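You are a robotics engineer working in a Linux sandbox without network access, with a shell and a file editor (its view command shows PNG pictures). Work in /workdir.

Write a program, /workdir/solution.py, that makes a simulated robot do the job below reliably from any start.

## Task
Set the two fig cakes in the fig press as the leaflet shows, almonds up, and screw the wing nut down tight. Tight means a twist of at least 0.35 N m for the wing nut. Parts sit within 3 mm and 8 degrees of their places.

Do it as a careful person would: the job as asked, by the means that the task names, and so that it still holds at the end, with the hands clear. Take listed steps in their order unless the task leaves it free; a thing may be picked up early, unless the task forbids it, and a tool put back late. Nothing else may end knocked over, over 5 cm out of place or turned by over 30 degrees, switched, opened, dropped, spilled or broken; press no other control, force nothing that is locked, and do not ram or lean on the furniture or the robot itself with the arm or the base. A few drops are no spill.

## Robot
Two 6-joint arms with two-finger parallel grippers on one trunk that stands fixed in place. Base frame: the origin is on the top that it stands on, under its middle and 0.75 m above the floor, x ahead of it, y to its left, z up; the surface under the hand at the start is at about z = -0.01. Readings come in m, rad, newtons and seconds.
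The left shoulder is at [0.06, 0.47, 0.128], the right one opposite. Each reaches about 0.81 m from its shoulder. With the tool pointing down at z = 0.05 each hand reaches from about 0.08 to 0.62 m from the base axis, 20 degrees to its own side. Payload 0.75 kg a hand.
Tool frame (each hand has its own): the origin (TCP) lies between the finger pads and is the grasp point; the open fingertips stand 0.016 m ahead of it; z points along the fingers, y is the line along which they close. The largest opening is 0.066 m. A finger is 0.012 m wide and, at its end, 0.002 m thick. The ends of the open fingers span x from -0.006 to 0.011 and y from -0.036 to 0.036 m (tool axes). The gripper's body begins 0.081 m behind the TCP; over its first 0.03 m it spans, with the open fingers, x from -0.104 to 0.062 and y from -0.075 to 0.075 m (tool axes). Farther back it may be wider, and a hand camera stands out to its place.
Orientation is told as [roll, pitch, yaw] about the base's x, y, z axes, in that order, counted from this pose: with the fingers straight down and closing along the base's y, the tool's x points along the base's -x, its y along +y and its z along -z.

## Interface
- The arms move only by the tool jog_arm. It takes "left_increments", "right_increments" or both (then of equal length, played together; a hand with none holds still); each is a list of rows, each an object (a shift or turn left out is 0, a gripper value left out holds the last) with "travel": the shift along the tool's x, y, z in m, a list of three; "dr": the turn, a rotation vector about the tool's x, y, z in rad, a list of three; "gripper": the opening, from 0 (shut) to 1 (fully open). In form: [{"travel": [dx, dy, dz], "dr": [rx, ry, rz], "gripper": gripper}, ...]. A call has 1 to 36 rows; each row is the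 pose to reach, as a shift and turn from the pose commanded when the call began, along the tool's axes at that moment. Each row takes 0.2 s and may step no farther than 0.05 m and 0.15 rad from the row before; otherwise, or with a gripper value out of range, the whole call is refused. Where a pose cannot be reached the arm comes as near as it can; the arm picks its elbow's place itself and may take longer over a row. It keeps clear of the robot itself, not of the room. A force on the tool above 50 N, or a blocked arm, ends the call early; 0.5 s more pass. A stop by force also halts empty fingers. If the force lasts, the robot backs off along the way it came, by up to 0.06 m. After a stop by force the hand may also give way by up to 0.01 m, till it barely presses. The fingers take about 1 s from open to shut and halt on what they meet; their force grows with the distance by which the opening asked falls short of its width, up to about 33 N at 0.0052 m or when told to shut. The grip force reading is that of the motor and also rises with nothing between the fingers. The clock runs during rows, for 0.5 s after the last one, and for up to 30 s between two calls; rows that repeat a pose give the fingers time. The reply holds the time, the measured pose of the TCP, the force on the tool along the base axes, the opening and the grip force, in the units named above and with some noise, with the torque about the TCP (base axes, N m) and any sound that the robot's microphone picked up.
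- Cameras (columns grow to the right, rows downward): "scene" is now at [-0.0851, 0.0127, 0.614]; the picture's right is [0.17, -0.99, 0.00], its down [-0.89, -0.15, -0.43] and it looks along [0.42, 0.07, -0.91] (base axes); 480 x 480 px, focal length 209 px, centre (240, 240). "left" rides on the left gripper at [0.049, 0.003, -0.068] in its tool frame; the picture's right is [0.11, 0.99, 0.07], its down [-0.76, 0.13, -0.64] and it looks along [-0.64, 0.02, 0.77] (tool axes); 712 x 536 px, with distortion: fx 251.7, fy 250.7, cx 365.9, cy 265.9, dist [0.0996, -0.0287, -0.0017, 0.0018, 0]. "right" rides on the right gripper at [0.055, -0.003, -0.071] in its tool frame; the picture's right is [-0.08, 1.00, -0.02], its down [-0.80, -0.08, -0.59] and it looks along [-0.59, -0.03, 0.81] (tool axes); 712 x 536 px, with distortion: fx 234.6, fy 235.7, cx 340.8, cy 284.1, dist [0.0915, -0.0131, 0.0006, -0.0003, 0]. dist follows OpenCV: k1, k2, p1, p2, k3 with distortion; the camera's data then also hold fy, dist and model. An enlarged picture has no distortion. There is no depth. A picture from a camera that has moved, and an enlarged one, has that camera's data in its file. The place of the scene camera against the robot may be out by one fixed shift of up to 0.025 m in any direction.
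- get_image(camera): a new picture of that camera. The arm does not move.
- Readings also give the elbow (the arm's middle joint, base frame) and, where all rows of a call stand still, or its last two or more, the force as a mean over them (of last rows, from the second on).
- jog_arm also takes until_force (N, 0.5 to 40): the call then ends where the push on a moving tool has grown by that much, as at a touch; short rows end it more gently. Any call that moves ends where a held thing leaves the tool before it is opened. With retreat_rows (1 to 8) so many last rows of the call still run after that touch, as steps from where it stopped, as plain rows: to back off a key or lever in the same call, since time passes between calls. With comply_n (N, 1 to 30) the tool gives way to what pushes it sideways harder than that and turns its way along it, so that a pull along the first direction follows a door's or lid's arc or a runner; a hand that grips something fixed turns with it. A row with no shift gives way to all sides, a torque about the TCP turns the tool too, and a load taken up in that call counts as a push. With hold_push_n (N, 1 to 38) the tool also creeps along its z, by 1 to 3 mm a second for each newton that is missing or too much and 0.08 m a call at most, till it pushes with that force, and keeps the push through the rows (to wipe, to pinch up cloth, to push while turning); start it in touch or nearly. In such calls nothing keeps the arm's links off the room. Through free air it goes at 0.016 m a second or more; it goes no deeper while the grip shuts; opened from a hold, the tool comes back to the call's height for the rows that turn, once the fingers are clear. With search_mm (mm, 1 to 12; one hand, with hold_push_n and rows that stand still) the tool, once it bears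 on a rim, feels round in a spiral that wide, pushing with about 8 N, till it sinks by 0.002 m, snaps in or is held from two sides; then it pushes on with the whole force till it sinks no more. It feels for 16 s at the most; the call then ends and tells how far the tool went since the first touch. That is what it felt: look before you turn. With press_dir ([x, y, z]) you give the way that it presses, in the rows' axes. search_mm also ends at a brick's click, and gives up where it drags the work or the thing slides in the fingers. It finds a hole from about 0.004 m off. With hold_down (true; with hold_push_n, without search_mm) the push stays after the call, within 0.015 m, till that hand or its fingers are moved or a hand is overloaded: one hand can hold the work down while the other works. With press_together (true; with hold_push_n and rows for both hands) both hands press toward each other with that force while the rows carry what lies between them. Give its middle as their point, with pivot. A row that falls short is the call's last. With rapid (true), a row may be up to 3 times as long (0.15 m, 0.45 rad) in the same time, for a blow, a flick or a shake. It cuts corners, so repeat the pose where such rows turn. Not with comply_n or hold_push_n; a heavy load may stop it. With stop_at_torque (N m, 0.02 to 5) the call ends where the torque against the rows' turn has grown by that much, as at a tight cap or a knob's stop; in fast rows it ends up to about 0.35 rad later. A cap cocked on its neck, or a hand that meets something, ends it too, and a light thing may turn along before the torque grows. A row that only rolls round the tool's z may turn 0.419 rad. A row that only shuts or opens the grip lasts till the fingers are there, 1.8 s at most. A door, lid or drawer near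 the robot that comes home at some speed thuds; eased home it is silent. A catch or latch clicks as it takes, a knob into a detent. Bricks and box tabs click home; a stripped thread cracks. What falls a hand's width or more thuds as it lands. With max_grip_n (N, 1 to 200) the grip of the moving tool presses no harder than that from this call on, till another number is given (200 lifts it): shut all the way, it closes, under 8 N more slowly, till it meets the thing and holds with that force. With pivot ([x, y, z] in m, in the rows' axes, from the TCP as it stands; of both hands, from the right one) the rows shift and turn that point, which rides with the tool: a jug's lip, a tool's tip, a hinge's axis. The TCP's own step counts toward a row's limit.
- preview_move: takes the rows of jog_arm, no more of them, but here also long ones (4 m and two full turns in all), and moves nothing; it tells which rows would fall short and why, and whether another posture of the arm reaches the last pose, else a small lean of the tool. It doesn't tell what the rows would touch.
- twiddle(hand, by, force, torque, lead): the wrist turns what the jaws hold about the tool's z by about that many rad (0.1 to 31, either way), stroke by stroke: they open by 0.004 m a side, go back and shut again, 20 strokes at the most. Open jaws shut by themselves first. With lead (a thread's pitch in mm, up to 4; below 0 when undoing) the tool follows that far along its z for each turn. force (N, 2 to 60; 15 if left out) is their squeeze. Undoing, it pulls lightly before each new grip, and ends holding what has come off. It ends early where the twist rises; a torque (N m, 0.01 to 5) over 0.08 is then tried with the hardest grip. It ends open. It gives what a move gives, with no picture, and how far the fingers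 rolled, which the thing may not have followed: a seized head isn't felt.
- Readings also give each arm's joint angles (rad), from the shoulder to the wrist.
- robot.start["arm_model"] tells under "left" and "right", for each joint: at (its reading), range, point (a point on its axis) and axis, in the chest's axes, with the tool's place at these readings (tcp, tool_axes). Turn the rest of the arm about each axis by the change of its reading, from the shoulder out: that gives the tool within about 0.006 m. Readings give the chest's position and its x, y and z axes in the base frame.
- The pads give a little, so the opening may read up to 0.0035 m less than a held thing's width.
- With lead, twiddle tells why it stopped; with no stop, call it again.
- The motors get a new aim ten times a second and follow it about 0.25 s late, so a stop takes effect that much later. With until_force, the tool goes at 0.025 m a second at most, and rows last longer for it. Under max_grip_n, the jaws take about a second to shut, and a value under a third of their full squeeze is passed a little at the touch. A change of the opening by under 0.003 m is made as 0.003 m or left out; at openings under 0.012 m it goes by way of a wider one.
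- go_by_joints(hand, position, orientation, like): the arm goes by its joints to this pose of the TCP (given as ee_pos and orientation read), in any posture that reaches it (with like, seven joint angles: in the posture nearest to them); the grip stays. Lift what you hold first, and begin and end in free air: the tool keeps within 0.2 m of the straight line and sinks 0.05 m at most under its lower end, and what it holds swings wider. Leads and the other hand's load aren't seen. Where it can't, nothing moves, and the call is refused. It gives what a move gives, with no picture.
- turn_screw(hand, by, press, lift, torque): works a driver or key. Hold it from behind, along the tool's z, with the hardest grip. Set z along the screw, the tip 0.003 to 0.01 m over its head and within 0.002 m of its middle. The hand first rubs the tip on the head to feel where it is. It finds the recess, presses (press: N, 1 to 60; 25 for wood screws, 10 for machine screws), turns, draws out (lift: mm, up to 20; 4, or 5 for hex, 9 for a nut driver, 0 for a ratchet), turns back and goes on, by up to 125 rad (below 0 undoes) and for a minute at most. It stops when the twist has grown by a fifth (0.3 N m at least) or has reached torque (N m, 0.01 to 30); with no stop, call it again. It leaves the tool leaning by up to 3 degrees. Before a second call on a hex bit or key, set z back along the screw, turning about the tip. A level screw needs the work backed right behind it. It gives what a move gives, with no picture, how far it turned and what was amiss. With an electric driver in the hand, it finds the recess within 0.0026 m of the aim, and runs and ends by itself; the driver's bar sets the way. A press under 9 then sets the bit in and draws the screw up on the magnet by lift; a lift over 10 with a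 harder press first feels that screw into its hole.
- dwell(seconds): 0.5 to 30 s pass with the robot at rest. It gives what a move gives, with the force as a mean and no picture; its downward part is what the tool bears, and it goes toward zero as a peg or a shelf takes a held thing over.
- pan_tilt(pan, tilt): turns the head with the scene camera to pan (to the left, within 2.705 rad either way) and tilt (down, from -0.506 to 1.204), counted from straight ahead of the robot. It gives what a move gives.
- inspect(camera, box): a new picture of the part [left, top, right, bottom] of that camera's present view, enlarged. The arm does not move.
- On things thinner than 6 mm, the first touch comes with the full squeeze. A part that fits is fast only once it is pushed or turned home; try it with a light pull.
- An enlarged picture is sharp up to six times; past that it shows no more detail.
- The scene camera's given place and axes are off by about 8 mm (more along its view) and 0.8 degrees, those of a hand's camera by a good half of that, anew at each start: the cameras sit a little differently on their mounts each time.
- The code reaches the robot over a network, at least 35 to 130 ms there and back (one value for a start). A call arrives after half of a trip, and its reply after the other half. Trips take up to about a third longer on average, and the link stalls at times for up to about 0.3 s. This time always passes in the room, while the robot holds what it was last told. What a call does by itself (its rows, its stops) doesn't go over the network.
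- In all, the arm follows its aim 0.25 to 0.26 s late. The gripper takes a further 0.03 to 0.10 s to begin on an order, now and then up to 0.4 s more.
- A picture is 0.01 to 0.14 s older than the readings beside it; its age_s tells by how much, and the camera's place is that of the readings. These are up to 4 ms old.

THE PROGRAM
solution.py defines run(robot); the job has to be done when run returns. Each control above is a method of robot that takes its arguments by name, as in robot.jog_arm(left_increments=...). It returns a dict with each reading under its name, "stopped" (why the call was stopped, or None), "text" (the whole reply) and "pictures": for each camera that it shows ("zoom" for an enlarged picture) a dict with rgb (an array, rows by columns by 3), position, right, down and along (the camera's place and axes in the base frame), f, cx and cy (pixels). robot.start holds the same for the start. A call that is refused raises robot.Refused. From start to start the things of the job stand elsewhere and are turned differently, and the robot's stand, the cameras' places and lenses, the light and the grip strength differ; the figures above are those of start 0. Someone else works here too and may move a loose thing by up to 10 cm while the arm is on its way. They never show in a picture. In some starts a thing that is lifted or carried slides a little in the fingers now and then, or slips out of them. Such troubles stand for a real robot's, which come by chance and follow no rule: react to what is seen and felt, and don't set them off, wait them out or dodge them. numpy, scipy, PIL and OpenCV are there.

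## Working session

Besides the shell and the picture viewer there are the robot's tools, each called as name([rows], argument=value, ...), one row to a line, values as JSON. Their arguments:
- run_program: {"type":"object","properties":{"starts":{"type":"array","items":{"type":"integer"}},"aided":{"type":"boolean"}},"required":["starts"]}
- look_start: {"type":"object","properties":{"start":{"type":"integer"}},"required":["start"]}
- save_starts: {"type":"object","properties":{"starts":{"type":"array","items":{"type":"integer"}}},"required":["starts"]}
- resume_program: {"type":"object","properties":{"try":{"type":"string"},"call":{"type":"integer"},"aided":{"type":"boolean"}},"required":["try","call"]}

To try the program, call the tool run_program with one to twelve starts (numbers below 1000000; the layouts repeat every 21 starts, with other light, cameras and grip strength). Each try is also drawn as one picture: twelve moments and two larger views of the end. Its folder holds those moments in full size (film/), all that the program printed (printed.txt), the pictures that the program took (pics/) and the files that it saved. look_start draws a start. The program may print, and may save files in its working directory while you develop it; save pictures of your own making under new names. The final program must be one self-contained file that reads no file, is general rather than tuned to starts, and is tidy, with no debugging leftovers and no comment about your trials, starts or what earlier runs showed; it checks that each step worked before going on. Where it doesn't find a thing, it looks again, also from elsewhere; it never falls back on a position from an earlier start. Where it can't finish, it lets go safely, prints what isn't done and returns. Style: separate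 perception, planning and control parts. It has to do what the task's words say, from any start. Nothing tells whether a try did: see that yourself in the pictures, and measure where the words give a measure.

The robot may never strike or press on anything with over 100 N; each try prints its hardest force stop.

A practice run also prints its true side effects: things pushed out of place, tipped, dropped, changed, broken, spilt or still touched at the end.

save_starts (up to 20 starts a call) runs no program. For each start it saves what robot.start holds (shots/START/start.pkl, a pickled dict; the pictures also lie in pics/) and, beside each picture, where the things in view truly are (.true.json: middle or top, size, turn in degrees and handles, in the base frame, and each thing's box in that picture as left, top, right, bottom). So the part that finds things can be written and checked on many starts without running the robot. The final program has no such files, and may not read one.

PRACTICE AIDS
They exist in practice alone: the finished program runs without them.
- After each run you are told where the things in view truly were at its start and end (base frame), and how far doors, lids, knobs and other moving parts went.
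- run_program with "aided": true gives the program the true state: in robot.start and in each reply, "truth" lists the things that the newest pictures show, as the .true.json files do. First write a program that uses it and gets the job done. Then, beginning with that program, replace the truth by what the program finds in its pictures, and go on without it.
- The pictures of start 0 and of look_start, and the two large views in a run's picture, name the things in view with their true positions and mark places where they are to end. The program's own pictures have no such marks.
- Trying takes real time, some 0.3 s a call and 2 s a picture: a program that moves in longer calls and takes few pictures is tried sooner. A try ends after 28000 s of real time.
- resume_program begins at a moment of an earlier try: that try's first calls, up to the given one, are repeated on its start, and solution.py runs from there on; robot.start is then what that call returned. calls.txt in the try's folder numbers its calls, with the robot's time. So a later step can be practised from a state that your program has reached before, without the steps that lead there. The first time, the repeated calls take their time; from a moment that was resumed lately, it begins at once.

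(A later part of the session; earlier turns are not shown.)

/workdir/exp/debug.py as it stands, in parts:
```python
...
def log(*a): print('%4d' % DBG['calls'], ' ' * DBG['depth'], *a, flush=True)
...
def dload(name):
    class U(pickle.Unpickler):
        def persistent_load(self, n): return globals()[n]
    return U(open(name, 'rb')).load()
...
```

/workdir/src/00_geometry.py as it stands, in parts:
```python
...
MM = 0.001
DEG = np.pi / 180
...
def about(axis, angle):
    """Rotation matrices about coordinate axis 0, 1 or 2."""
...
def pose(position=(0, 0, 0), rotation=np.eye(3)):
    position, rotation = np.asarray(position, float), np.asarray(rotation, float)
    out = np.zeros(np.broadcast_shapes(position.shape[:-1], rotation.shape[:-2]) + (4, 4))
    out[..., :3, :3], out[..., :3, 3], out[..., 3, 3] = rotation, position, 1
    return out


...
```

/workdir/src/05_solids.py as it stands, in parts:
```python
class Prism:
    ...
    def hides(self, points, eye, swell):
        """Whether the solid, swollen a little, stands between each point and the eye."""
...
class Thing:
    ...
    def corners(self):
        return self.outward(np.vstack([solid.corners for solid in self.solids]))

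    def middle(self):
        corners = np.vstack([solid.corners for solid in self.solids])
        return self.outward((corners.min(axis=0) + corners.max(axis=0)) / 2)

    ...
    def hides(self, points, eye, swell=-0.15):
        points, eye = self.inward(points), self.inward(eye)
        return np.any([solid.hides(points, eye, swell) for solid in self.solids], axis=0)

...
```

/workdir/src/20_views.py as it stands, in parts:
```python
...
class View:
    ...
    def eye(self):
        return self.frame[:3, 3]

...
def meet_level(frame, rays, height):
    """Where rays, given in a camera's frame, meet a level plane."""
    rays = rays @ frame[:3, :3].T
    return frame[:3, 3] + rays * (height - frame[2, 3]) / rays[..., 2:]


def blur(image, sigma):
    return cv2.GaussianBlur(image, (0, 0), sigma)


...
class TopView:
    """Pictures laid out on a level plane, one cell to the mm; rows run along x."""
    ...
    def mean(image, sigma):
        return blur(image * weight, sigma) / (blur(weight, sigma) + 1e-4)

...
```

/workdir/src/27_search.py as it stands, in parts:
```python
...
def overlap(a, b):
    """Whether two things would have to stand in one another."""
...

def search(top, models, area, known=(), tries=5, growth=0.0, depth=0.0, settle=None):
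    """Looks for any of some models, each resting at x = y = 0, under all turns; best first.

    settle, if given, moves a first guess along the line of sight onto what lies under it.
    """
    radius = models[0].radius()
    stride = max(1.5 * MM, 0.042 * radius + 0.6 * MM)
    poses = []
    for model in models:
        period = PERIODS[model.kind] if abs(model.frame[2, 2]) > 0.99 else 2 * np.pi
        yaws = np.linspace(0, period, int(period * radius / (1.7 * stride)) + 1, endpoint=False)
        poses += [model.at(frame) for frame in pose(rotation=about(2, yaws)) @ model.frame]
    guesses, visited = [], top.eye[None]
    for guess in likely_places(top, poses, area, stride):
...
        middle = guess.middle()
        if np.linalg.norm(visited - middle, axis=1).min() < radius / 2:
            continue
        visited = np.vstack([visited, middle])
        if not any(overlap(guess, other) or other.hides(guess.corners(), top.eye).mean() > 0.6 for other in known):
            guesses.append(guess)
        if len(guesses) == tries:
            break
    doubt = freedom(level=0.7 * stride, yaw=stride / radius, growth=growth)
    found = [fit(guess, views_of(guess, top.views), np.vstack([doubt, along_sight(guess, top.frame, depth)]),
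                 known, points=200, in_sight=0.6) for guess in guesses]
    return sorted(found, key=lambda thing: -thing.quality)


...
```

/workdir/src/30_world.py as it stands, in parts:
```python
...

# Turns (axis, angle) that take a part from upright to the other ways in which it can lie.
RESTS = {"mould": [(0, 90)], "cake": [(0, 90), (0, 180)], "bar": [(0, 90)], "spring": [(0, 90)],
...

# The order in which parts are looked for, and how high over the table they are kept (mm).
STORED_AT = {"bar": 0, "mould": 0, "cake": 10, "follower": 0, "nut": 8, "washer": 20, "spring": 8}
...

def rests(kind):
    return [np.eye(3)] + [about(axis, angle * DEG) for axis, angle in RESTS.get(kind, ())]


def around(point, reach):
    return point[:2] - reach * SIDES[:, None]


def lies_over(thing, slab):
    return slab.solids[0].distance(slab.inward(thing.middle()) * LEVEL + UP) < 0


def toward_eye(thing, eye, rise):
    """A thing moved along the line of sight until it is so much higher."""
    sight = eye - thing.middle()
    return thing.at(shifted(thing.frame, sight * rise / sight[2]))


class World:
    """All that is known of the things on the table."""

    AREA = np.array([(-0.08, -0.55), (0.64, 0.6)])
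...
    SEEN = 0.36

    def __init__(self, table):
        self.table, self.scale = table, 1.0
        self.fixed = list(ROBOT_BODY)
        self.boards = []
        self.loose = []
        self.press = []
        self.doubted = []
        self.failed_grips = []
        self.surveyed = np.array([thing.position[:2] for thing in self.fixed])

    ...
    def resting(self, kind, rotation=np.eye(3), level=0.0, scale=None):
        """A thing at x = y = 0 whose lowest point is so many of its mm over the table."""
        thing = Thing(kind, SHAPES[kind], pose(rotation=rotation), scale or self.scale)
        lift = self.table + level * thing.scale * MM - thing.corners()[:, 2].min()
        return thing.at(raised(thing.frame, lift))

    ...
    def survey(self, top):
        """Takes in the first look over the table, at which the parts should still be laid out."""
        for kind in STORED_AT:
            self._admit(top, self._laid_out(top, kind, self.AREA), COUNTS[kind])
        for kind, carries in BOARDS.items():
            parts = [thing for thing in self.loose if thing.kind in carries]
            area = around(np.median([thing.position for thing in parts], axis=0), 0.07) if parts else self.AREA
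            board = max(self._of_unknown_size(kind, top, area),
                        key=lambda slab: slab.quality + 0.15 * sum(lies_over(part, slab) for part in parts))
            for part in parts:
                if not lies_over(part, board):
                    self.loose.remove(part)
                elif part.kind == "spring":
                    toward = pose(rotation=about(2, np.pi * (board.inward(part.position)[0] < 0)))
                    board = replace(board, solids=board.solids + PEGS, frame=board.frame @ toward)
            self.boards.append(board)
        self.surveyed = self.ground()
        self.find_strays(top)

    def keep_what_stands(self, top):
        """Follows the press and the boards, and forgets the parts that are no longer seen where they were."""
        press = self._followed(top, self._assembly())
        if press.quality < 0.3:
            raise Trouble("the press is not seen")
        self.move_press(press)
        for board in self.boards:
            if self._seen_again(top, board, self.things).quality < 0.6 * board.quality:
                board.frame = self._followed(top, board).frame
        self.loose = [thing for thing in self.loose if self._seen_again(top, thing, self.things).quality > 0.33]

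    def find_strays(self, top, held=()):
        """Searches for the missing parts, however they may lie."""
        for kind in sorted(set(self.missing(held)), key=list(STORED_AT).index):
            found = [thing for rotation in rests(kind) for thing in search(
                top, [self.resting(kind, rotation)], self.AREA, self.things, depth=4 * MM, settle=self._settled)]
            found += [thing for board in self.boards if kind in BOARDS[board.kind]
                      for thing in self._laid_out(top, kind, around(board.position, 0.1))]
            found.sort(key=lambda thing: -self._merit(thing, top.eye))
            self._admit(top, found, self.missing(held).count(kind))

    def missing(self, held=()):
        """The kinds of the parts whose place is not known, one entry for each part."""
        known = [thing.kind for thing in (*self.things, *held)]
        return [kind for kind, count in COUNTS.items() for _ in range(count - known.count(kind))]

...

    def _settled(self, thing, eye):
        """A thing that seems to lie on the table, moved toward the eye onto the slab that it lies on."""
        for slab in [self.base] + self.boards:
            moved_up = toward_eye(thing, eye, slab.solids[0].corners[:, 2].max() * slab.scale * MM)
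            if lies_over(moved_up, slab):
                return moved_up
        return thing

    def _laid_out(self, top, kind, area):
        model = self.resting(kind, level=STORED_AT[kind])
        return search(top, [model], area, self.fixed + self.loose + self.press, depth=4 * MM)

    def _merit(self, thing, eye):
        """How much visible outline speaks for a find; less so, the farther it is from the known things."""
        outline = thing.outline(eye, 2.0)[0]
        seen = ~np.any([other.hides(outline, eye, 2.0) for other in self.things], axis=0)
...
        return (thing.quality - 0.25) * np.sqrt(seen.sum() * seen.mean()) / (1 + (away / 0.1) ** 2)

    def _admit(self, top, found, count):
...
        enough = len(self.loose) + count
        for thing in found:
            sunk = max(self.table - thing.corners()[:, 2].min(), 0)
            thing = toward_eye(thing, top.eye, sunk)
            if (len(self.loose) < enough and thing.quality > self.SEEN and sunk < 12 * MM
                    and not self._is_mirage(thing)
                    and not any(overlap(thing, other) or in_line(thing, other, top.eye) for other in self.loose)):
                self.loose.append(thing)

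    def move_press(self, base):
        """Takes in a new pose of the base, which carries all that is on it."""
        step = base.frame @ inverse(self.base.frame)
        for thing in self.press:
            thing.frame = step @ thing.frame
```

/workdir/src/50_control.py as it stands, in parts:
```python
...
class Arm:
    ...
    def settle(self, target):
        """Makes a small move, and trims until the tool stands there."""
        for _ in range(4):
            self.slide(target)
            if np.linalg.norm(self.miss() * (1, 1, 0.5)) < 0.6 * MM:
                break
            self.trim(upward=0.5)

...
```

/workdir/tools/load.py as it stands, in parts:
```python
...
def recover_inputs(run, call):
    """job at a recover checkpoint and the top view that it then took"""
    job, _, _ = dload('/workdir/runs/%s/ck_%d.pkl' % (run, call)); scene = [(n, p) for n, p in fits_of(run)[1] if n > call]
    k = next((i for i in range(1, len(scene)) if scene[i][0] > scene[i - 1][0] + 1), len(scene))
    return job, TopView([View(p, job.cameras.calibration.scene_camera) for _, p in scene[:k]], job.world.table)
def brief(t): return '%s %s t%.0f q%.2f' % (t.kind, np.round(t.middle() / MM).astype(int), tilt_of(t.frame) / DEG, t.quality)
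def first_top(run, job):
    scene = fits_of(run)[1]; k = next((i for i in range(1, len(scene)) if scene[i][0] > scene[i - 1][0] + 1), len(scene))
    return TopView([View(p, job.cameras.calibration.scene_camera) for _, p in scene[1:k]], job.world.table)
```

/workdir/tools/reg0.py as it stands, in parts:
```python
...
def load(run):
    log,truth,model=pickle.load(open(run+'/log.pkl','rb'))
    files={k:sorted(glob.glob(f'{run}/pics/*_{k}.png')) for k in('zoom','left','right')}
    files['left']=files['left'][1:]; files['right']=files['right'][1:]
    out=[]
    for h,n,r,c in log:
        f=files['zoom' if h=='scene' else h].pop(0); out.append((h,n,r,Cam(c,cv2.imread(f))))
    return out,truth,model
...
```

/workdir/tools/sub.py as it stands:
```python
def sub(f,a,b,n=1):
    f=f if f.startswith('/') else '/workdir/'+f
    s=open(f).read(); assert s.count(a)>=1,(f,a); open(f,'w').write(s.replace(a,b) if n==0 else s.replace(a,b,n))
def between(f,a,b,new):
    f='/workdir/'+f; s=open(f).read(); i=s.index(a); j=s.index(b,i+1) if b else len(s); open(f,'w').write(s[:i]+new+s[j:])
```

View /tmp/m.png

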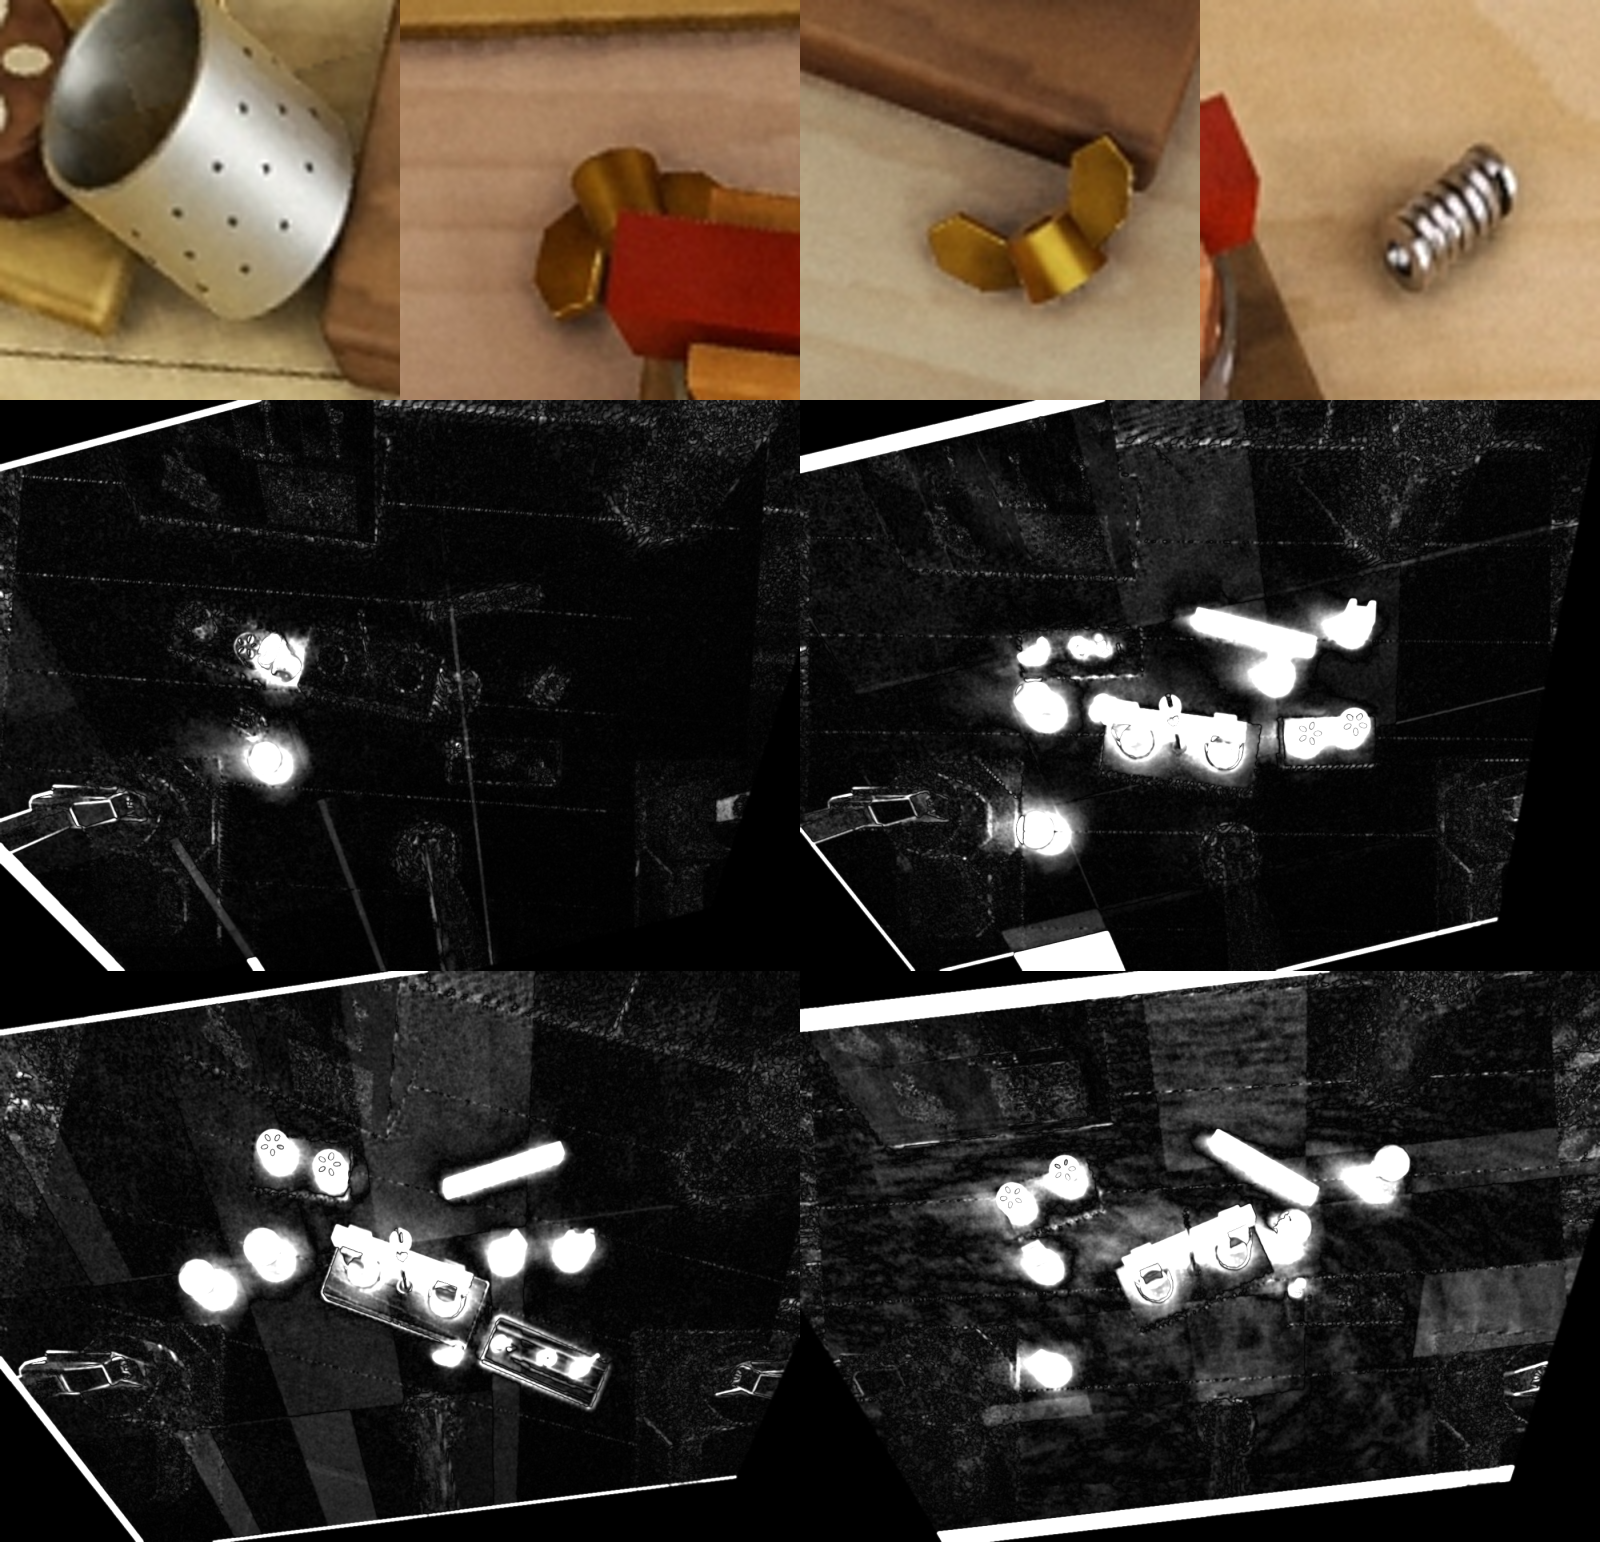

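```bash
cd /workdir && python3 - <<'E'
exec(open('tools/sub.py').read())
f='src/30_world.py'
between(f,'# Turns (axis','# The order in','''# Turns (axis, angle) that take a part from upright to the other ways in which it can lie, or lean.
RESTS = {"mould": [(0, 90)], "cake": [(0, 90), (0, 180)], "bar": [(0, 90)], "spring": [(0, 90)],
         "follower": [(0, 101), (1, 110), (0, 180)], "nut": [(0, 96), (0, 180)]}
LEANS = {"mould": [(0, 30)], "cake": [(0, 25), (0, 60)], "follower": [(0, 25), (1, 25), (1, 75)],
         "washer": [(0, 25)], "nut": [(1, 25), (0, 65)]}

''')
between(f,'def rests','def around','''def rests(kind, leaning=False):
    turns = RESTS.get(kind, []) + LEANS.get(kind, []) * leaning
    return [np.eye(3)] + [about(axis, angle * DEG) for axis, angle in turns]


''')
sub(f,'''        self.doubted = []
''','''        self.doubted = []
        self.changes = None
''')
sub(f,'''        self.find_strays(top)

''','''        self.find_strays(top)
        if not self.missing():
            self.changes = Changes(top, self.loose)

''')
sub(f,'''        self.move_press(press)
''','''        self.move_press(press)
        if self.changes:
            self.changes.update(top)
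''')
sub(f,'''for rotation in rests(kind) for thing in search(
                top, [self.resting(kind, rotation)], self.AREA, self.things, depth=4 * MM, settle=self._settled)]''','''for rotation in rests(kind, leaning=True)
                     for thing in search(top, [self.resting(kind, rotation)], area, self.things, tries=3,
                                         depth=4 * MM, tilt=4 * DEG, settle=self._settled)]''')
sub(f,'''however they may lie."""
''','''however they may lie."""
        area = self.AREA
''')
between(f,'    def _settled','    def _laid_out','''    def _settled(self, thing, eye):
        """A thing that seems to lie on the table, moved toward the eye onto any slab that it lies on;
        None where nothing can have come to lie."""
        slabs = [self.base] + self.boards
        lifted = [toward_eye(thing, eye, slab.solids[0].corners[:, 2].max() * slab.scale * MM) for slab in slabs]
        thing = next((option for option, slab in zip(lifted, slabs) if lies_over(option, slab)), thing)
        return thing if self.changes is None or self.changes.allow(thing, self.fixed + self.press) else None

''')
sub(f,'class World:','''class Changes:
    """Where the scene camera's view differs from its first one, or showed a part in that."""

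    def __init__(self, top, parts):
        self.eye, self.height, self.first = top.eye, top.height, top.rgb.copy()
        for part in parts:
            cv2.fillConvexPoly(self.first, cv2.convexHull(self._cells(part.corners())[:, ::-1].copy()), (0, 0, 255))
        self.update(top)

    def _cells(self, points):
        level = meet_level(pose(self.eye), points - self.eye, self.height)[:, :2]
        return np.clip((level - TopView.CORNER) / MM, 0, np.array(TopView.SHAPE) - 1).astype(np.int32)

    def update(self, top):
        ratios = (np.log((now + np.float32(20)) / (first + np.float32(20)))
                  for now, first in zip(cv2.split(top.rgb), cv2.split(self.first)))
        self.changed = np.any([np.abs(blur(ratio, 1.5)) > 0.13 for ratio in ratios], axis=0)

    def allow(self, thing, screens):
        """Whether a thing can be where it is thought to be: there is a change, or the place is hidden."""
        points = (2 * thing.corners() + thing.middle()) / 3
        possible = self.changed[tuple(self._cells(points).T)]
        return np.any([possible, *(screen.hides(points, self.eye) for screen in screens)], axis=0).mean() > 0.55


class World:''')
sub(f,'thing.quality > self.SEEN and sunk','thing.quality > least and sunk')
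sub(f,'''        enough = len(self.loose) + count
''','''        enough, least = len(self.loose) + count, self.SEEN - 0.08 * bool(self.changes)
''')
sub(f,'(thing.quality - 0.25)','(thing.quality - 0.2)')
g='src/27_search.py'
sub(g,'depth=0.0, settle=None','depth=0.0, tilt=0.0, settle=None')
sub(g,'level=0.7 * stride, yaw','level=0.7 * stride, tilt=tilt, yaw')
sub(g,'onto what lies under it.','onto what lies under it, or rejects it.')
between(g,'        guess = settle(','        if len(guesses) ==','''        if np.linalg.norm(visited - guess.middle(), axis=1).min() < radius / 2:
            continue
        visited = np.vstack([visited, guess.middle()])
        guess = settle(guess, top.eye) if settle else guess
        if guess and not any(overlap(guess, other) or other.hides(guess.corners(), top.eye).mean() > 0.6
                             for other in known):
            guesses.append(guess)
''')
E
cat > tools/strays.py <<'E'
exec(open('/workdir/tools/load.py').read())
import re
def cases():
    for f in sorted(glob.glob('/workdir/runs/03[2-9]*/out.txt')):
        L=open(f).read()
        for m in re.finditer(r'DROP (\w+) at \[(.*?)\]\n(.*?) (\d+) +recover \n',L,re.S):
            T=sum((eval(t) for t in re.findall(r'TRUTH (.*)',m.group(3))),[]); at=np.array(m.group(2).split(),float)
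            if T: yield f.split('/')[-2],int(m.group(4)),m.group(1),T
def prepared(run,c):
    job,top=recover_inputs(run,c); w=job.world
    first=dload(min(glob.glob('/workdir/runs/%s/ck_*.pkl'%run),key=lambda f:int(f.split('_')[-1][:-4])))[0]
    w.changes=Changes(first_top(run,job),first.world.loose); w.keep_what_stands(top); return job,top
if __name__=='__main__':
    part,of=map(int,sys.argv[1:3])
    for run,c,kind,T in [x for x in cases() if len(sys.argv)==3 or str(x[1]) in sys.argv[3:]][part::of]:
        job,top=prepared(run,c); w=job.world; n=len(w.loose); t0=time.time(); a0=w._admit; tops=[]
        def a1(top,found,count): tops.extend('%s m%.1f'%(brief(t),w._merit(t,top.eye)) for t in found[:3]); a0(top,found,count)
        w._admit=a1; w.find_strays(top); out=[]
        for t in w.loose[n:]:
            e,tilt=min((np.linalg.norm(t.middle()-x[0]),x[2]) for x in T); out.append('%s err %.0f true t%d'%(brief(t),e/MM,tilt))
        print(run[-2:],c,kind,out,'%.0fs'%(time.time()-t0),tops if not out or e>0.012 else '',flush=True)
E
(OMP_NUM_THREADS=1 python3 tools/strays.py 0 2 > /tmp/o1 2>&1 & OMP_NUM_THREADS=1 python3 tools/strays.py 1 2 >/tmp/o2 2>&1; wait); cat /tmp/o1 /tmp/o2 | sort | tr -s ' '
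```

```text
63 254 cake ['cake [350 396 15] t0 q0.74 err 3 true t0'] 23s 
63 447 follower ['follower [264 230 39] t107 q0.52 err 141 true t102'] 45s ['follower [264 230 39] t107 q0.52 m6.1', 'follower [ 79 320 14] t106 q0.48 m5.7', 'follower [166 133 14] t103 q0.49 m5.6']
63 928 nut ['nut [199 -6 4] t1 q0.66 err 2 true t0'] 22s 
64 322 cake ['cake [302 171 7] t1 q0.72 err 6 true t0'] 24s 
64 527 follower ['follower [392 135 13] t112 q0.58 err 7 true t111'] 49s 
65 119 mould ['mould [324 248 25] t30 q0.62 err 3 true t30'] 12s 
65 462 cake ['cake [318 249 4] t0 q0.69 err 2 true t0'] 28s 
65 999 washer ['washer [218 -90 -7] t1 q0.74 err 1 true t0'] 3s 
67 117 mould ['mould [324 51 25] t90 q0.60 err 3 true t90'] 11s 
67 550 follower ['follower [226 153 43] t112 q0.56 err 144 true t111'] 47s ['follower [226 153 43] t112 q0.56 m5.7', 'follower [251 145 43] t112 q0.62 m5.7', 'follower [365 128 14] t112 q0.49 m4.5']
70 261 cake ['cake [ 30 100 13] t1 q0.76 err 4 true t0'] 21s 
70 684 spring ['spring [301 178 12] t1 q0.60 err 3 true t0'] 4s 
70 897 nut ['nut [258 214 6] t94 q0.49 err 4 true t96'] 19s 
73 245 cake ['cake [ 74 191 24] t92 q0.65 err 7 true t90'] 21s 
73 728 washer ['washer [ 80 -191 9] t0 q0.79 err 8 true t0'] 3s 
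73 853 nut ['nut [252 1 8] t1 q0.67 err 7 true t0'] 19s 
75 686 spring ['spring [204 92 34] t0 q0.60 err 8 true t0'] 4s 
75 825 washer ['washer [ 137 -167 7] t9 q0.72 err 4 true t0'] 4s 
75 950 nut ['nut [130 -97 17] t25 q0.36 err 65 true t68'] 22s ['nut [130 -97 17] t25 q0.36 m2.2', 'nut [135 -99 14] t2 q0.33 m1.7', 'nut [139 -31 9] t71 q0.36 m1.5']
79 262 cake ['cake [309 -21 10] t1 q0.74 err 5 true t0'] 24s 
79 754 washer [] 3s ['washer [374 377 16] t0 q0.24 m0.4', 'washer [408 434 17] t0 q0.22 m0.2', 'washer [419 445 3] t5 q0.24 m0.1']
82 568 bar ['bar [419 -37 1] t95 q0.86 err 4 true t0'] 2s 
82 712 spring [] 4s ['spring [ 199 -265 12] t3 q0.33 m0.9', 'spring [ 198 -264 13] t0 q0.27 m0.5', 'spring [239 155 25] t92 q0.28 m0.4']
```

```bash
cd /workdir && ls && wc -l src/*.py && cat build.sh && cat src/30_world.py
```

```text
__pycache__
build.sh
exp
pics
runs
shots
solution.py
src
src_bak_019
src_bak_031
start0
tools
   152 src/00_geometry.py
   152 src/05_solids.py
    87 src/10_parts.py
   270 src/20_views.py
   133 src/25_fit.py
   114 src/27_search.py
   230 src/30_world.py
   354 src/40_plan.py
    56 src/45_leaflet.py
   252 src/50_control.py
    68 src/55_cameras.py
   216 src/60_skills.py
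   169 src/70_press.py
   160 src/80_job.py
  2413 total
#!/bin/bash
cd /workdir; cat src/*.py "$@" > solution.py; python3 -m py_compile solution.py
# ======================================================================================
# Perception: what stands where
# ======================================================================================

# Turns (axis, angle) that take a part from upright to the other ways in which it can lie, or lean.
RESTS = {"mould": [(0, 90)], "cake": [(0, 90), (0, 180)], "bar": [(0, 90)], "spring": [(0, 90)],
         "follower": [(0, 101), (1, 110), (0, 180)], "nut": [(0, 96), (0, 180)]}
LEANS = {"mould": [(0, 30)], "cake": [(0, 25), (0, 60)], "follower": [(0, 25), (1, 25), (1, 75)],
         "washer": [(0, 25)], "nut": [(1, 25), (0, 65)]}

# The order in which parts are looked for, and how high over the table they are kept (mm).
STORED_AT = {"bar": 0, "mould": 0, "cake": 10, "follower": 0, "nut": 8, "washer": 20, "spring": 8}
COUNTS = {"bar": 1, "mould": 2, "cake": 2, "follower": 2, "nut": 1, "washer": 1, "spring": 1}
BOARDS = {"fig board": ["cake"], "peg board": ["spring", "washer", "nut"]}
SCALES = (0.93, 0.98, 1.03, 1.08)


def rests(kind, leaning=False):
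    turns = RESTS.get(kind, []) + LEANS.get(kind, []) * leaning
    return [np.eye(3)] + [about(axis, angle * DEG) for axis, angle in turns]


def around(point, reach):
    return point[:2] - reach * SIDES[:, None]


def lies_over(thing, slab):
    return slab.solids[0].distance(slab.inward(thing.middle()) * LEVEL + UP) < 0


def toward_eye(thing, eye, rise):
    """A thing moved along the line of sight until it is so much higher."""
    sight = eye - thing.middle()
    return thing.at(shifted(thing.frame, sight * rise / sight[2]))


class Changes:
    """Where the scene camera's view differs from its first one, or showed a part in that."""

    def __init__(self, top, parts):
        self.eye, self.height, self.first = top.eye, top.height, top.rgb.copy()
        for part in parts:
            cv2.fillConvexPoly(self.first, cv2.convexHull(self._cells(part.corners())[:, ::-1].copy()), (0, 0, 255))
        self.update(top)

    def _cells(self, points):
        level = meet_level(pose(self.eye), points - self.eye, self.height)[:, :2]
        return np.clip((level - TopView.CORNER) / MM, 0, np.array(TopView.SHAPE) - 1).astype(np.int32)

    def update(self, top):
        ratios = (np.log((now + np.float32(20)) / (first + np.float32(20)))
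                  for now, first in zip(cv2.split(top.rgb), cv2.split(self.first)))
        self.changed = np.any([np.abs(blur(ratio, 1.5)) > 0.13 for ratio in ratios], axis=0)

    def allow(self, thing, screens):
        """Whether a thing can be where it is thought to be: there is a change, or the place is hidden."""
        points = (2 * thing.corners() + thing.middle()) / 3
        possible = self.changed[tuple(self._cells(points).T)]
        return np.any([possible, *(screen.hides(points, self.eye) for screen in screens)], axis=0).mean() > 0.55


class World:
    """All that is known of the things on the table."""

    AREA = np.array([(-0.08, -0.55), (0.64, 0.6)])
    BACK_AREA = np.array([(0.2, -0.6), (0.75, 0.7)])
    SEEN = 0.36

    def __init__(self, table):
        self.table, self.scale = table, 1.0
        self.fixed = list(ROBOT_BODY)
        self.boards = []
        self.loose = []
        self.press = []
        self.doubted = []
        self.changes = None
        self.failed_grips = []
        self.surveyed = np.array([thing.position[:2] for thing in self.fixed])

    @property
    def things(self):
        return self.fixed + self.boards + self.loose + self.press

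    @property
    def base(self):
        return self.press[0]

    def ground(self):
        """The outline of the part of the table over which the things of the job are, or were, spread."""
        corners = [thing.corners()[:, :2] for thing in self.boards + self.loose + self.press]
        return cv2.convexHull(np.vstack([self.surveyed, *corners]).astype(np.float32))[:, 0]

    def resting(self, kind, rotation=np.eye(3), level=0.0, scale=None):
        """A thing at x = y = 0 whose lowest point is so many of its mm over the table."""
        thing = Thing(kind, SHAPES[kind], pose(rotation=rotation), scale or self.scale)
        lift = self.table + level * thing.scale * MM - thing.corners()[:, 2].min()
        return thing.at(raised(thing.frame, lift))

    def _of_unknown_size(self, kind, top, area):
        models = [self.resting(kind, scale=scale) for scale in SCALES]
        return search(top, models, area, self.things, growth=0.02)

    def find_bystanders(self, whole_view):
        """Finds the leaflet and the crock, which only have to be kept clear of."""
        leaflet = search_print(whole_view, self.resting("leaflet"), *leaflet_print(), self.BACK_AREA)
        crock = self._of_unknown_size("crock", TopView([whole_view], 0.3), self.BACK_AREA)[0]
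        self.fixed += [thing for thing, least in ((leaflet, 0.5), (crock, 0.3)) if thing.quality > least]

    def find_base(self, top):
        base = self._of_unknown_size("base", top, self.AREA)[0]
        if base.quality > self.SEEN:
            self.press, self.scale = [base], base.scale

    def survey(self, top):
        """Takes in the first look over the table, at which the parts should still be laid out."""
        for kind in STORED_AT:
            self._admit(top, self._laid_out(top, kind, self.AREA), COUNTS[kind])
        for kind, carries in BOARDS.items():
            parts = [thing for thing in self.loose if thing.kind in carries]
            area = around(np.median([thing.position for thing in parts], axis=0), 0.07) if parts else self.AREA
            board = max(self._of_unknown_size(kind, top, area),
                        key=lambda slab: slab.quality + 0.15 * sum(lies_over(part, slab) for part in parts))
            for part in parts:
                if not lies_over(part, board):
                    self.loose.remove(part)
                elif part.kind == "spring":
                    toward = pose(rotation=about(2, np.pi * (board.inward(part.position)[0] < 0)))
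                    board = replace(board, solids=board.solids + PEGS, frame=board.frame @ toward)
            self.boards.append(board)
        self.surveyed = self.ground()
        self.find_strays(top)
        if not self.missing():
            self.changes = Changes(top, self.loose)

    def keep_what_stands(self, top):
        """Follows the press and the boards, and forgets the parts that are no longer seen where they were."""
        press = self._followed(top, self._assembly())
        if press.quality < 0.3:
            raise Trouble("the press is not seen")
        self.move_press(press)
        if self.changes:
            self.changes.update(top)
        for board in self.boards:
            if self._seen_again(top, board, self.things).quality < 0.6 * board.quality:
                board.frame = self._followed(top, board).frame
        self.loose = [thing for thing in self.loose if self._seen_again(top, thing, self.things).quality > 0.33]

    def find_strays(self, top, held=()):
        """Searches for the missing parts, however they may lie."""
        area = self.AREA
        for kind in sorted(set(self.missing(held)), key=list(STORED_AT).index):
            found = [thing for rotation in rests(kind, leaning=True)
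                     for thing in search(top, [self.resting(kind, rotation)], area, self.things, tries=3,
                                         depth=4 * MM, tilt=4 * DEG, settle=self._settled)]
            found += [thing for board in self.boards if kind in BOARDS[board.kind]
                      for thing in self._laid_out(top, kind, around(board.position, 0.1))]
            found.sort(key=lambda thing: -self._merit(thing, top.eye))
            self._admit(top, found, self.missing(held).count(kind))

    def missing(self, held=()):
        """The kinds of the parts whose place is not known, one entry for each part."""
        known = [thing.kind for thing in (*self.things, *held)]
        return [kind for kind, count in COUNTS.items() for _ in range(count - known.count(kind))]

    def doubt(self, thing):
        """Forgets a part that a closer look did not bear out; the second time, for good."""
        self.loose.remove(thing)
        self.doubted.append(thing)

    def _is_mirage(self, thing):
        return sum(other.kind == thing.kind and np.linalg.norm(other.middle() - thing.middle()) < 8 * MM
                   and abs(tilt_of(other.frame) - tilt_of(thing.frame)) < 0.3 for other in self.doubted) > 1

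    @staticmethod
    def _seen_again(top, thing, others):
        doubt = np.vstack([freedom(level=1.5 * MM, yaw=1 * DEG), along_sight(thing, top.frame, 2 * MM)])
        return fit(thing, views_of(thing, top.views), doubt, others, points=250)

    def _followed(self, top, thing):
        """A thing that is alike end for end, where it is seen now: at its known place or nearby."""
        nearby = search(top, [thing.at(pose(thing.position * UP))], around(thing.position, 0.13), tries=1)
        found = max(self._seen_again(top, thing, ()), *nearby, key=lambda option: option.quality)
        spin = wrap(yaw_of(found.frame) - yaw_of(thing.frame), np.pi)
        return found.at(pose(found.position, about(2, spin) @ thing.frame[:3, :3]))

    def _assembly(self):
        """The base and all that is on it, but for the nut's wings, as one thing."""
        solids = []
        for thing in self.press:
            x, _, z = self.base.inward(thing.middle()) - thing.inward(thing.middle())
            solids += [solid.moved(x, z) for solid in thing.solids[:1 if thing.kind == "nut" else None]]
        return replace(self.base, solids=solids)

    def _settled(self, thing, eye):
        """A thing that seems to lie on the table, moved toward the eye onto any slab that it lies on;
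        None where nothing can have come to lie."""
        slabs = [self.base] + self.boards
        lifted = [toward_eye(thing, eye, slab.solids[0].corners[:, 2].max() * slab.scale * MM) for slab in slabs]
        thing = next((option for option, slab in zip(lifted, slabs) if lies_over(option, slab)), thing)
        return thing if self.changes is None or self.changes.allow(thing, self.fixed + self.press) else None

    def _laid_out(self, top, kind, area):
        model = self.resting(kind, level=STORED_AT[kind])
        return search(top, [model], area, self.fixed + self.loose + self.press, depth=4 * MM)

    def _merit(self, thing, eye):
        """How much visible outline speaks for a find; less so, the farther it is from the known things."""
        outline = thing.outline(eye, 2.0)[0]
        seen = ~np.any([other.hides(outline, eye, 2.0) for other in self.things], axis=0)
        away = min(cv2.pointPolygonTest(self.ground(), thing.middle()[:2].tolist(), True), 0)
        return (thing.quality - 0.2) * np.sqrt(seen.sum() * seen.mean()) / (1 + (away / 0.1) ** 2)

    def _admit(self, top, found, count):
        """Takes the first so many finds that can be real for loose parts."""
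        enough, least = len(self.loose) + count, self.SEEN - 0.08 * bool(self.changes)
        for thing in found:
            sunk = max(self.table - thing.corners()[:, 2].min(), 0)
            thing = toward_eye(thing, top.eye, sunk)
            if (len(self.loose) < enough and thing.quality > least and sunk < 12 * MM
                    and not self._is_mirage(thing)
                    and not any(overlap(thing, other) or in_line(thing, other, top.eye) for other in self.loose)):
                self.loose.append(thing)

    def move_press(self, base):
        """Takes in a new pose of the base, which carries all that is on it."""
        step = base.frame @ inverse(self.base.frame)
        for thing in self.press:
            thing.frame = step @ thing.frame
```

```bash
cd /workdir && cat src/27_search.py
```

```text
# ======================================================================================
# Perception: searching the table for a thing
# ======================================================================================

def spread_edges(top, cells):
    """The top view's edges in each direction, widened by so many cells, less what is usual around them."""
    disc = cv2.getStructuringElement(cv2.MORPH_ELLIPSE, (2 * int(cells / 2) + 1,) * 2)
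    strength, direction = top.edges
    spread = np.empty((top.WAYS, *top.SHAPE), np.float32)
    for way in range(top.WAYS):
        wide = blur(cv2.dilate(strength * cv2.pow(np.cos(direction - way * np.pi / top.WAYS), 8), disc), 0.4 * cells)
        spread[way] = wide - 0.7 * cv2.blur(wide, (int(10 * cells),) * 2)
    return spread


def likely_places(top, poses, area, stride):
    """Slides a thing, in each of some poses, over an area; the best places, block by block."""
    eye, found = top.eye, []
    edges = spread_edges(top, stride / MM * (eye[2] - top.height) / (eye[2] - poses[0].position[2]))
    lines = [np.arange(low, high, stride) for low, high in np.transpose(area)]
    blocks = [np.array_split(line, len(line) // 64 + 1) for line in lines]
    for xs, ys, thing in itertools.product(*blocks, poses):
        centre = np.array([xs.mean(), ys.mean(), 0])
        points, tangents = thing.outline(eye - centre, 2.2 * stride / MM)
        gain = (eye[2] - top.height) / (eye[2] - points[:, 2:])
        rays = points + centre - eye
        flat = tangents - rays * tangents[:, 2:] / rays[:, 2:]
        ways = np.round(np.arctan2(flat[:, 1], flat[:, 0]) * top.WAYS / np.pi).astype(int) % top.WAYS
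        rows, columns = [
            np.clip((eye[i] + gain * (line + points[:, i, None] - eye[i]) - top.CORNER[i]) / MM + 0.5,
                    0, top.SHAPE[i] - 1).astype(int) for i, line in enumerate((xs, ys))]
        cells = ((ways[:, None] * top.SHAPE[0] + rows) * top.SHAPE[1])[:, :, None] + columns[:, None]
        scores = edges.take(cells).mean(axis=0)
        for _ in range(2):
            i, j = np.unravel_index(scores.argmax(), scores.shape)
            found.append((scores[i, j], thing, (xs[i], ys[j], 0)))
            scores[max(i - 8, 0):i + 9, max(j - 8, 0):j + 9] = -1
    for score, thing, place in sorted(found, key=lambda item: -item[0]):
        yield replace(thing, frame=shifted(thing.frame, place), quality=score)


def overlap(a, b):
    """Whether two things would have to stand in one another."""
    def holds(one, other):
        middle = one.inward(other.middle())
        return any(np.max(solid.planes[0] @ middle - solid.planes[1]) < 1 for solid in one.solids)

    return holds(a, b) or holds(b, a)


def in_line(thing, other, eye):
    """Whether an eye sees a thing mostly within the outline of another."""
    beyond = eye + 1.3 * (thing.outline(eye, 4.0)[0] - eye)
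    return other.hides(beyond, eye, 2.0).mean() > 0.55


def views_of(thing, views):
    points = np.vstack([thing.outline(views[0].eye, 10.0)[0], thing.middle()])
    return [view for view in views if view.project(points)[1].any()] or views[:1]


def search(top, models, area, known=(), tries=5, growth=0.0, depth=0.0, tilt=0.0, settle=None):
    """Looks for any of some models, each resting at x = y = 0, under all turns; best first.

    settle, if given, moves a first guess along the line of sight onto what lies under it, or rejects it.
    """
    radius = models[0].radius()
    stride = max(1.5 * MM, 0.042 * radius + 0.6 * MM)
    poses = []
    for model in models:
        period = PERIODS[model.kind] if abs(model.frame[2, 2]) > 0.99 else 2 * np.pi
        yaws = np.linspace(0, period, int(period * radius / (1.7 * stride)) + 1, endpoint=False)
        poses += [model.at(frame) for frame in pose(rotation=about(2, yaws)) @ model.frame]
    guesses, visited = [], top.eye[None]
    for guess in likely_places(top, poses, area, stride):
        if np.linalg.norm(visited - guess.middle(), axis=1).min() < radius / 2:
            continue
        visited = np.vstack([visited, guess.middle()])
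        guess = settle(guess, top.eye) if settle else guess
        if guess and not any(overlap(guess, other) or other.hides(guess.corners(), top.eye).mean() > 0.6
                             for other in known):
            guesses.append(guess)
        if len(guesses) == tries:
            break
    doubt = freedom(level=0.7 * stride, tilt=tilt, yaw=stride / radius, growth=growth)
    found = [fit(guess, views_of(guess, top.views), np.vstack([doubt, along_sight(guess, top.frame, depth)]),
                 known, points=200, in_sight=0.6) for guess in guesses]
    return sorted(found, key=lambda thing: -thing.quality)


def search_print(view, model, points, white, area):
    """Looks for a printed thing that faces the robot, by how white a picture is at its white points."""
    whiteness = np.maximum(view.rgb @ (-0.25, -0.25, 1.0), 0)
    pattern, rng = unit(white - white.mean()), np.random.default_rng(0)
    strides = np.array([20 * MM, 20 * MM, 10 * DEG, 0.05])

    def likeness(guesses, image):
        frames = pose(np.insert(guesses[:, :2], 2, model.position[2], axis=1),
                      about(2, guesses[:, 2]) * guesses[:, 3, None, None])
        pixels = np.clip(view.project(carry(frames, points * MM))[0] + 0.5, 0, view.size - 1).astype(int)
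        shades = image[pixels[..., 1], pixels[..., 0]]
        return unit(shades - shades.mean(axis=1, keepdims=True)) @ pattern

    spans = zip([*area[0], -140 * DEG, 1.0], [*area[1], -39 * DEG, 1.01], strides)
    guesses = np.mgrid[[slice(*span) for span in spans]].reshape(4, -1).T
    for sigma, kept in ((2.5, 30), (1.5, 10), (1.0, 3), (0.7, 1), (0.7, 1)):
        image = blur(whiteness, sigma)
        scores = np.concatenate([likeness(some, image) for some in np.array_split(guesses, len(guesses) // 300)])
        best = guesses[np.argsort(-scores)[:kept]]
        guesses = np.resize(best, (1500, 4)) + rng.normal(size=(1500, 4)) * strides * sigma / 4
    x, y, yaw, scale = best[0]
    return replace(model, frame=pose((x, y, model.position[2]), about(2, yaw)), scale=scale, quality=scores.max())
```

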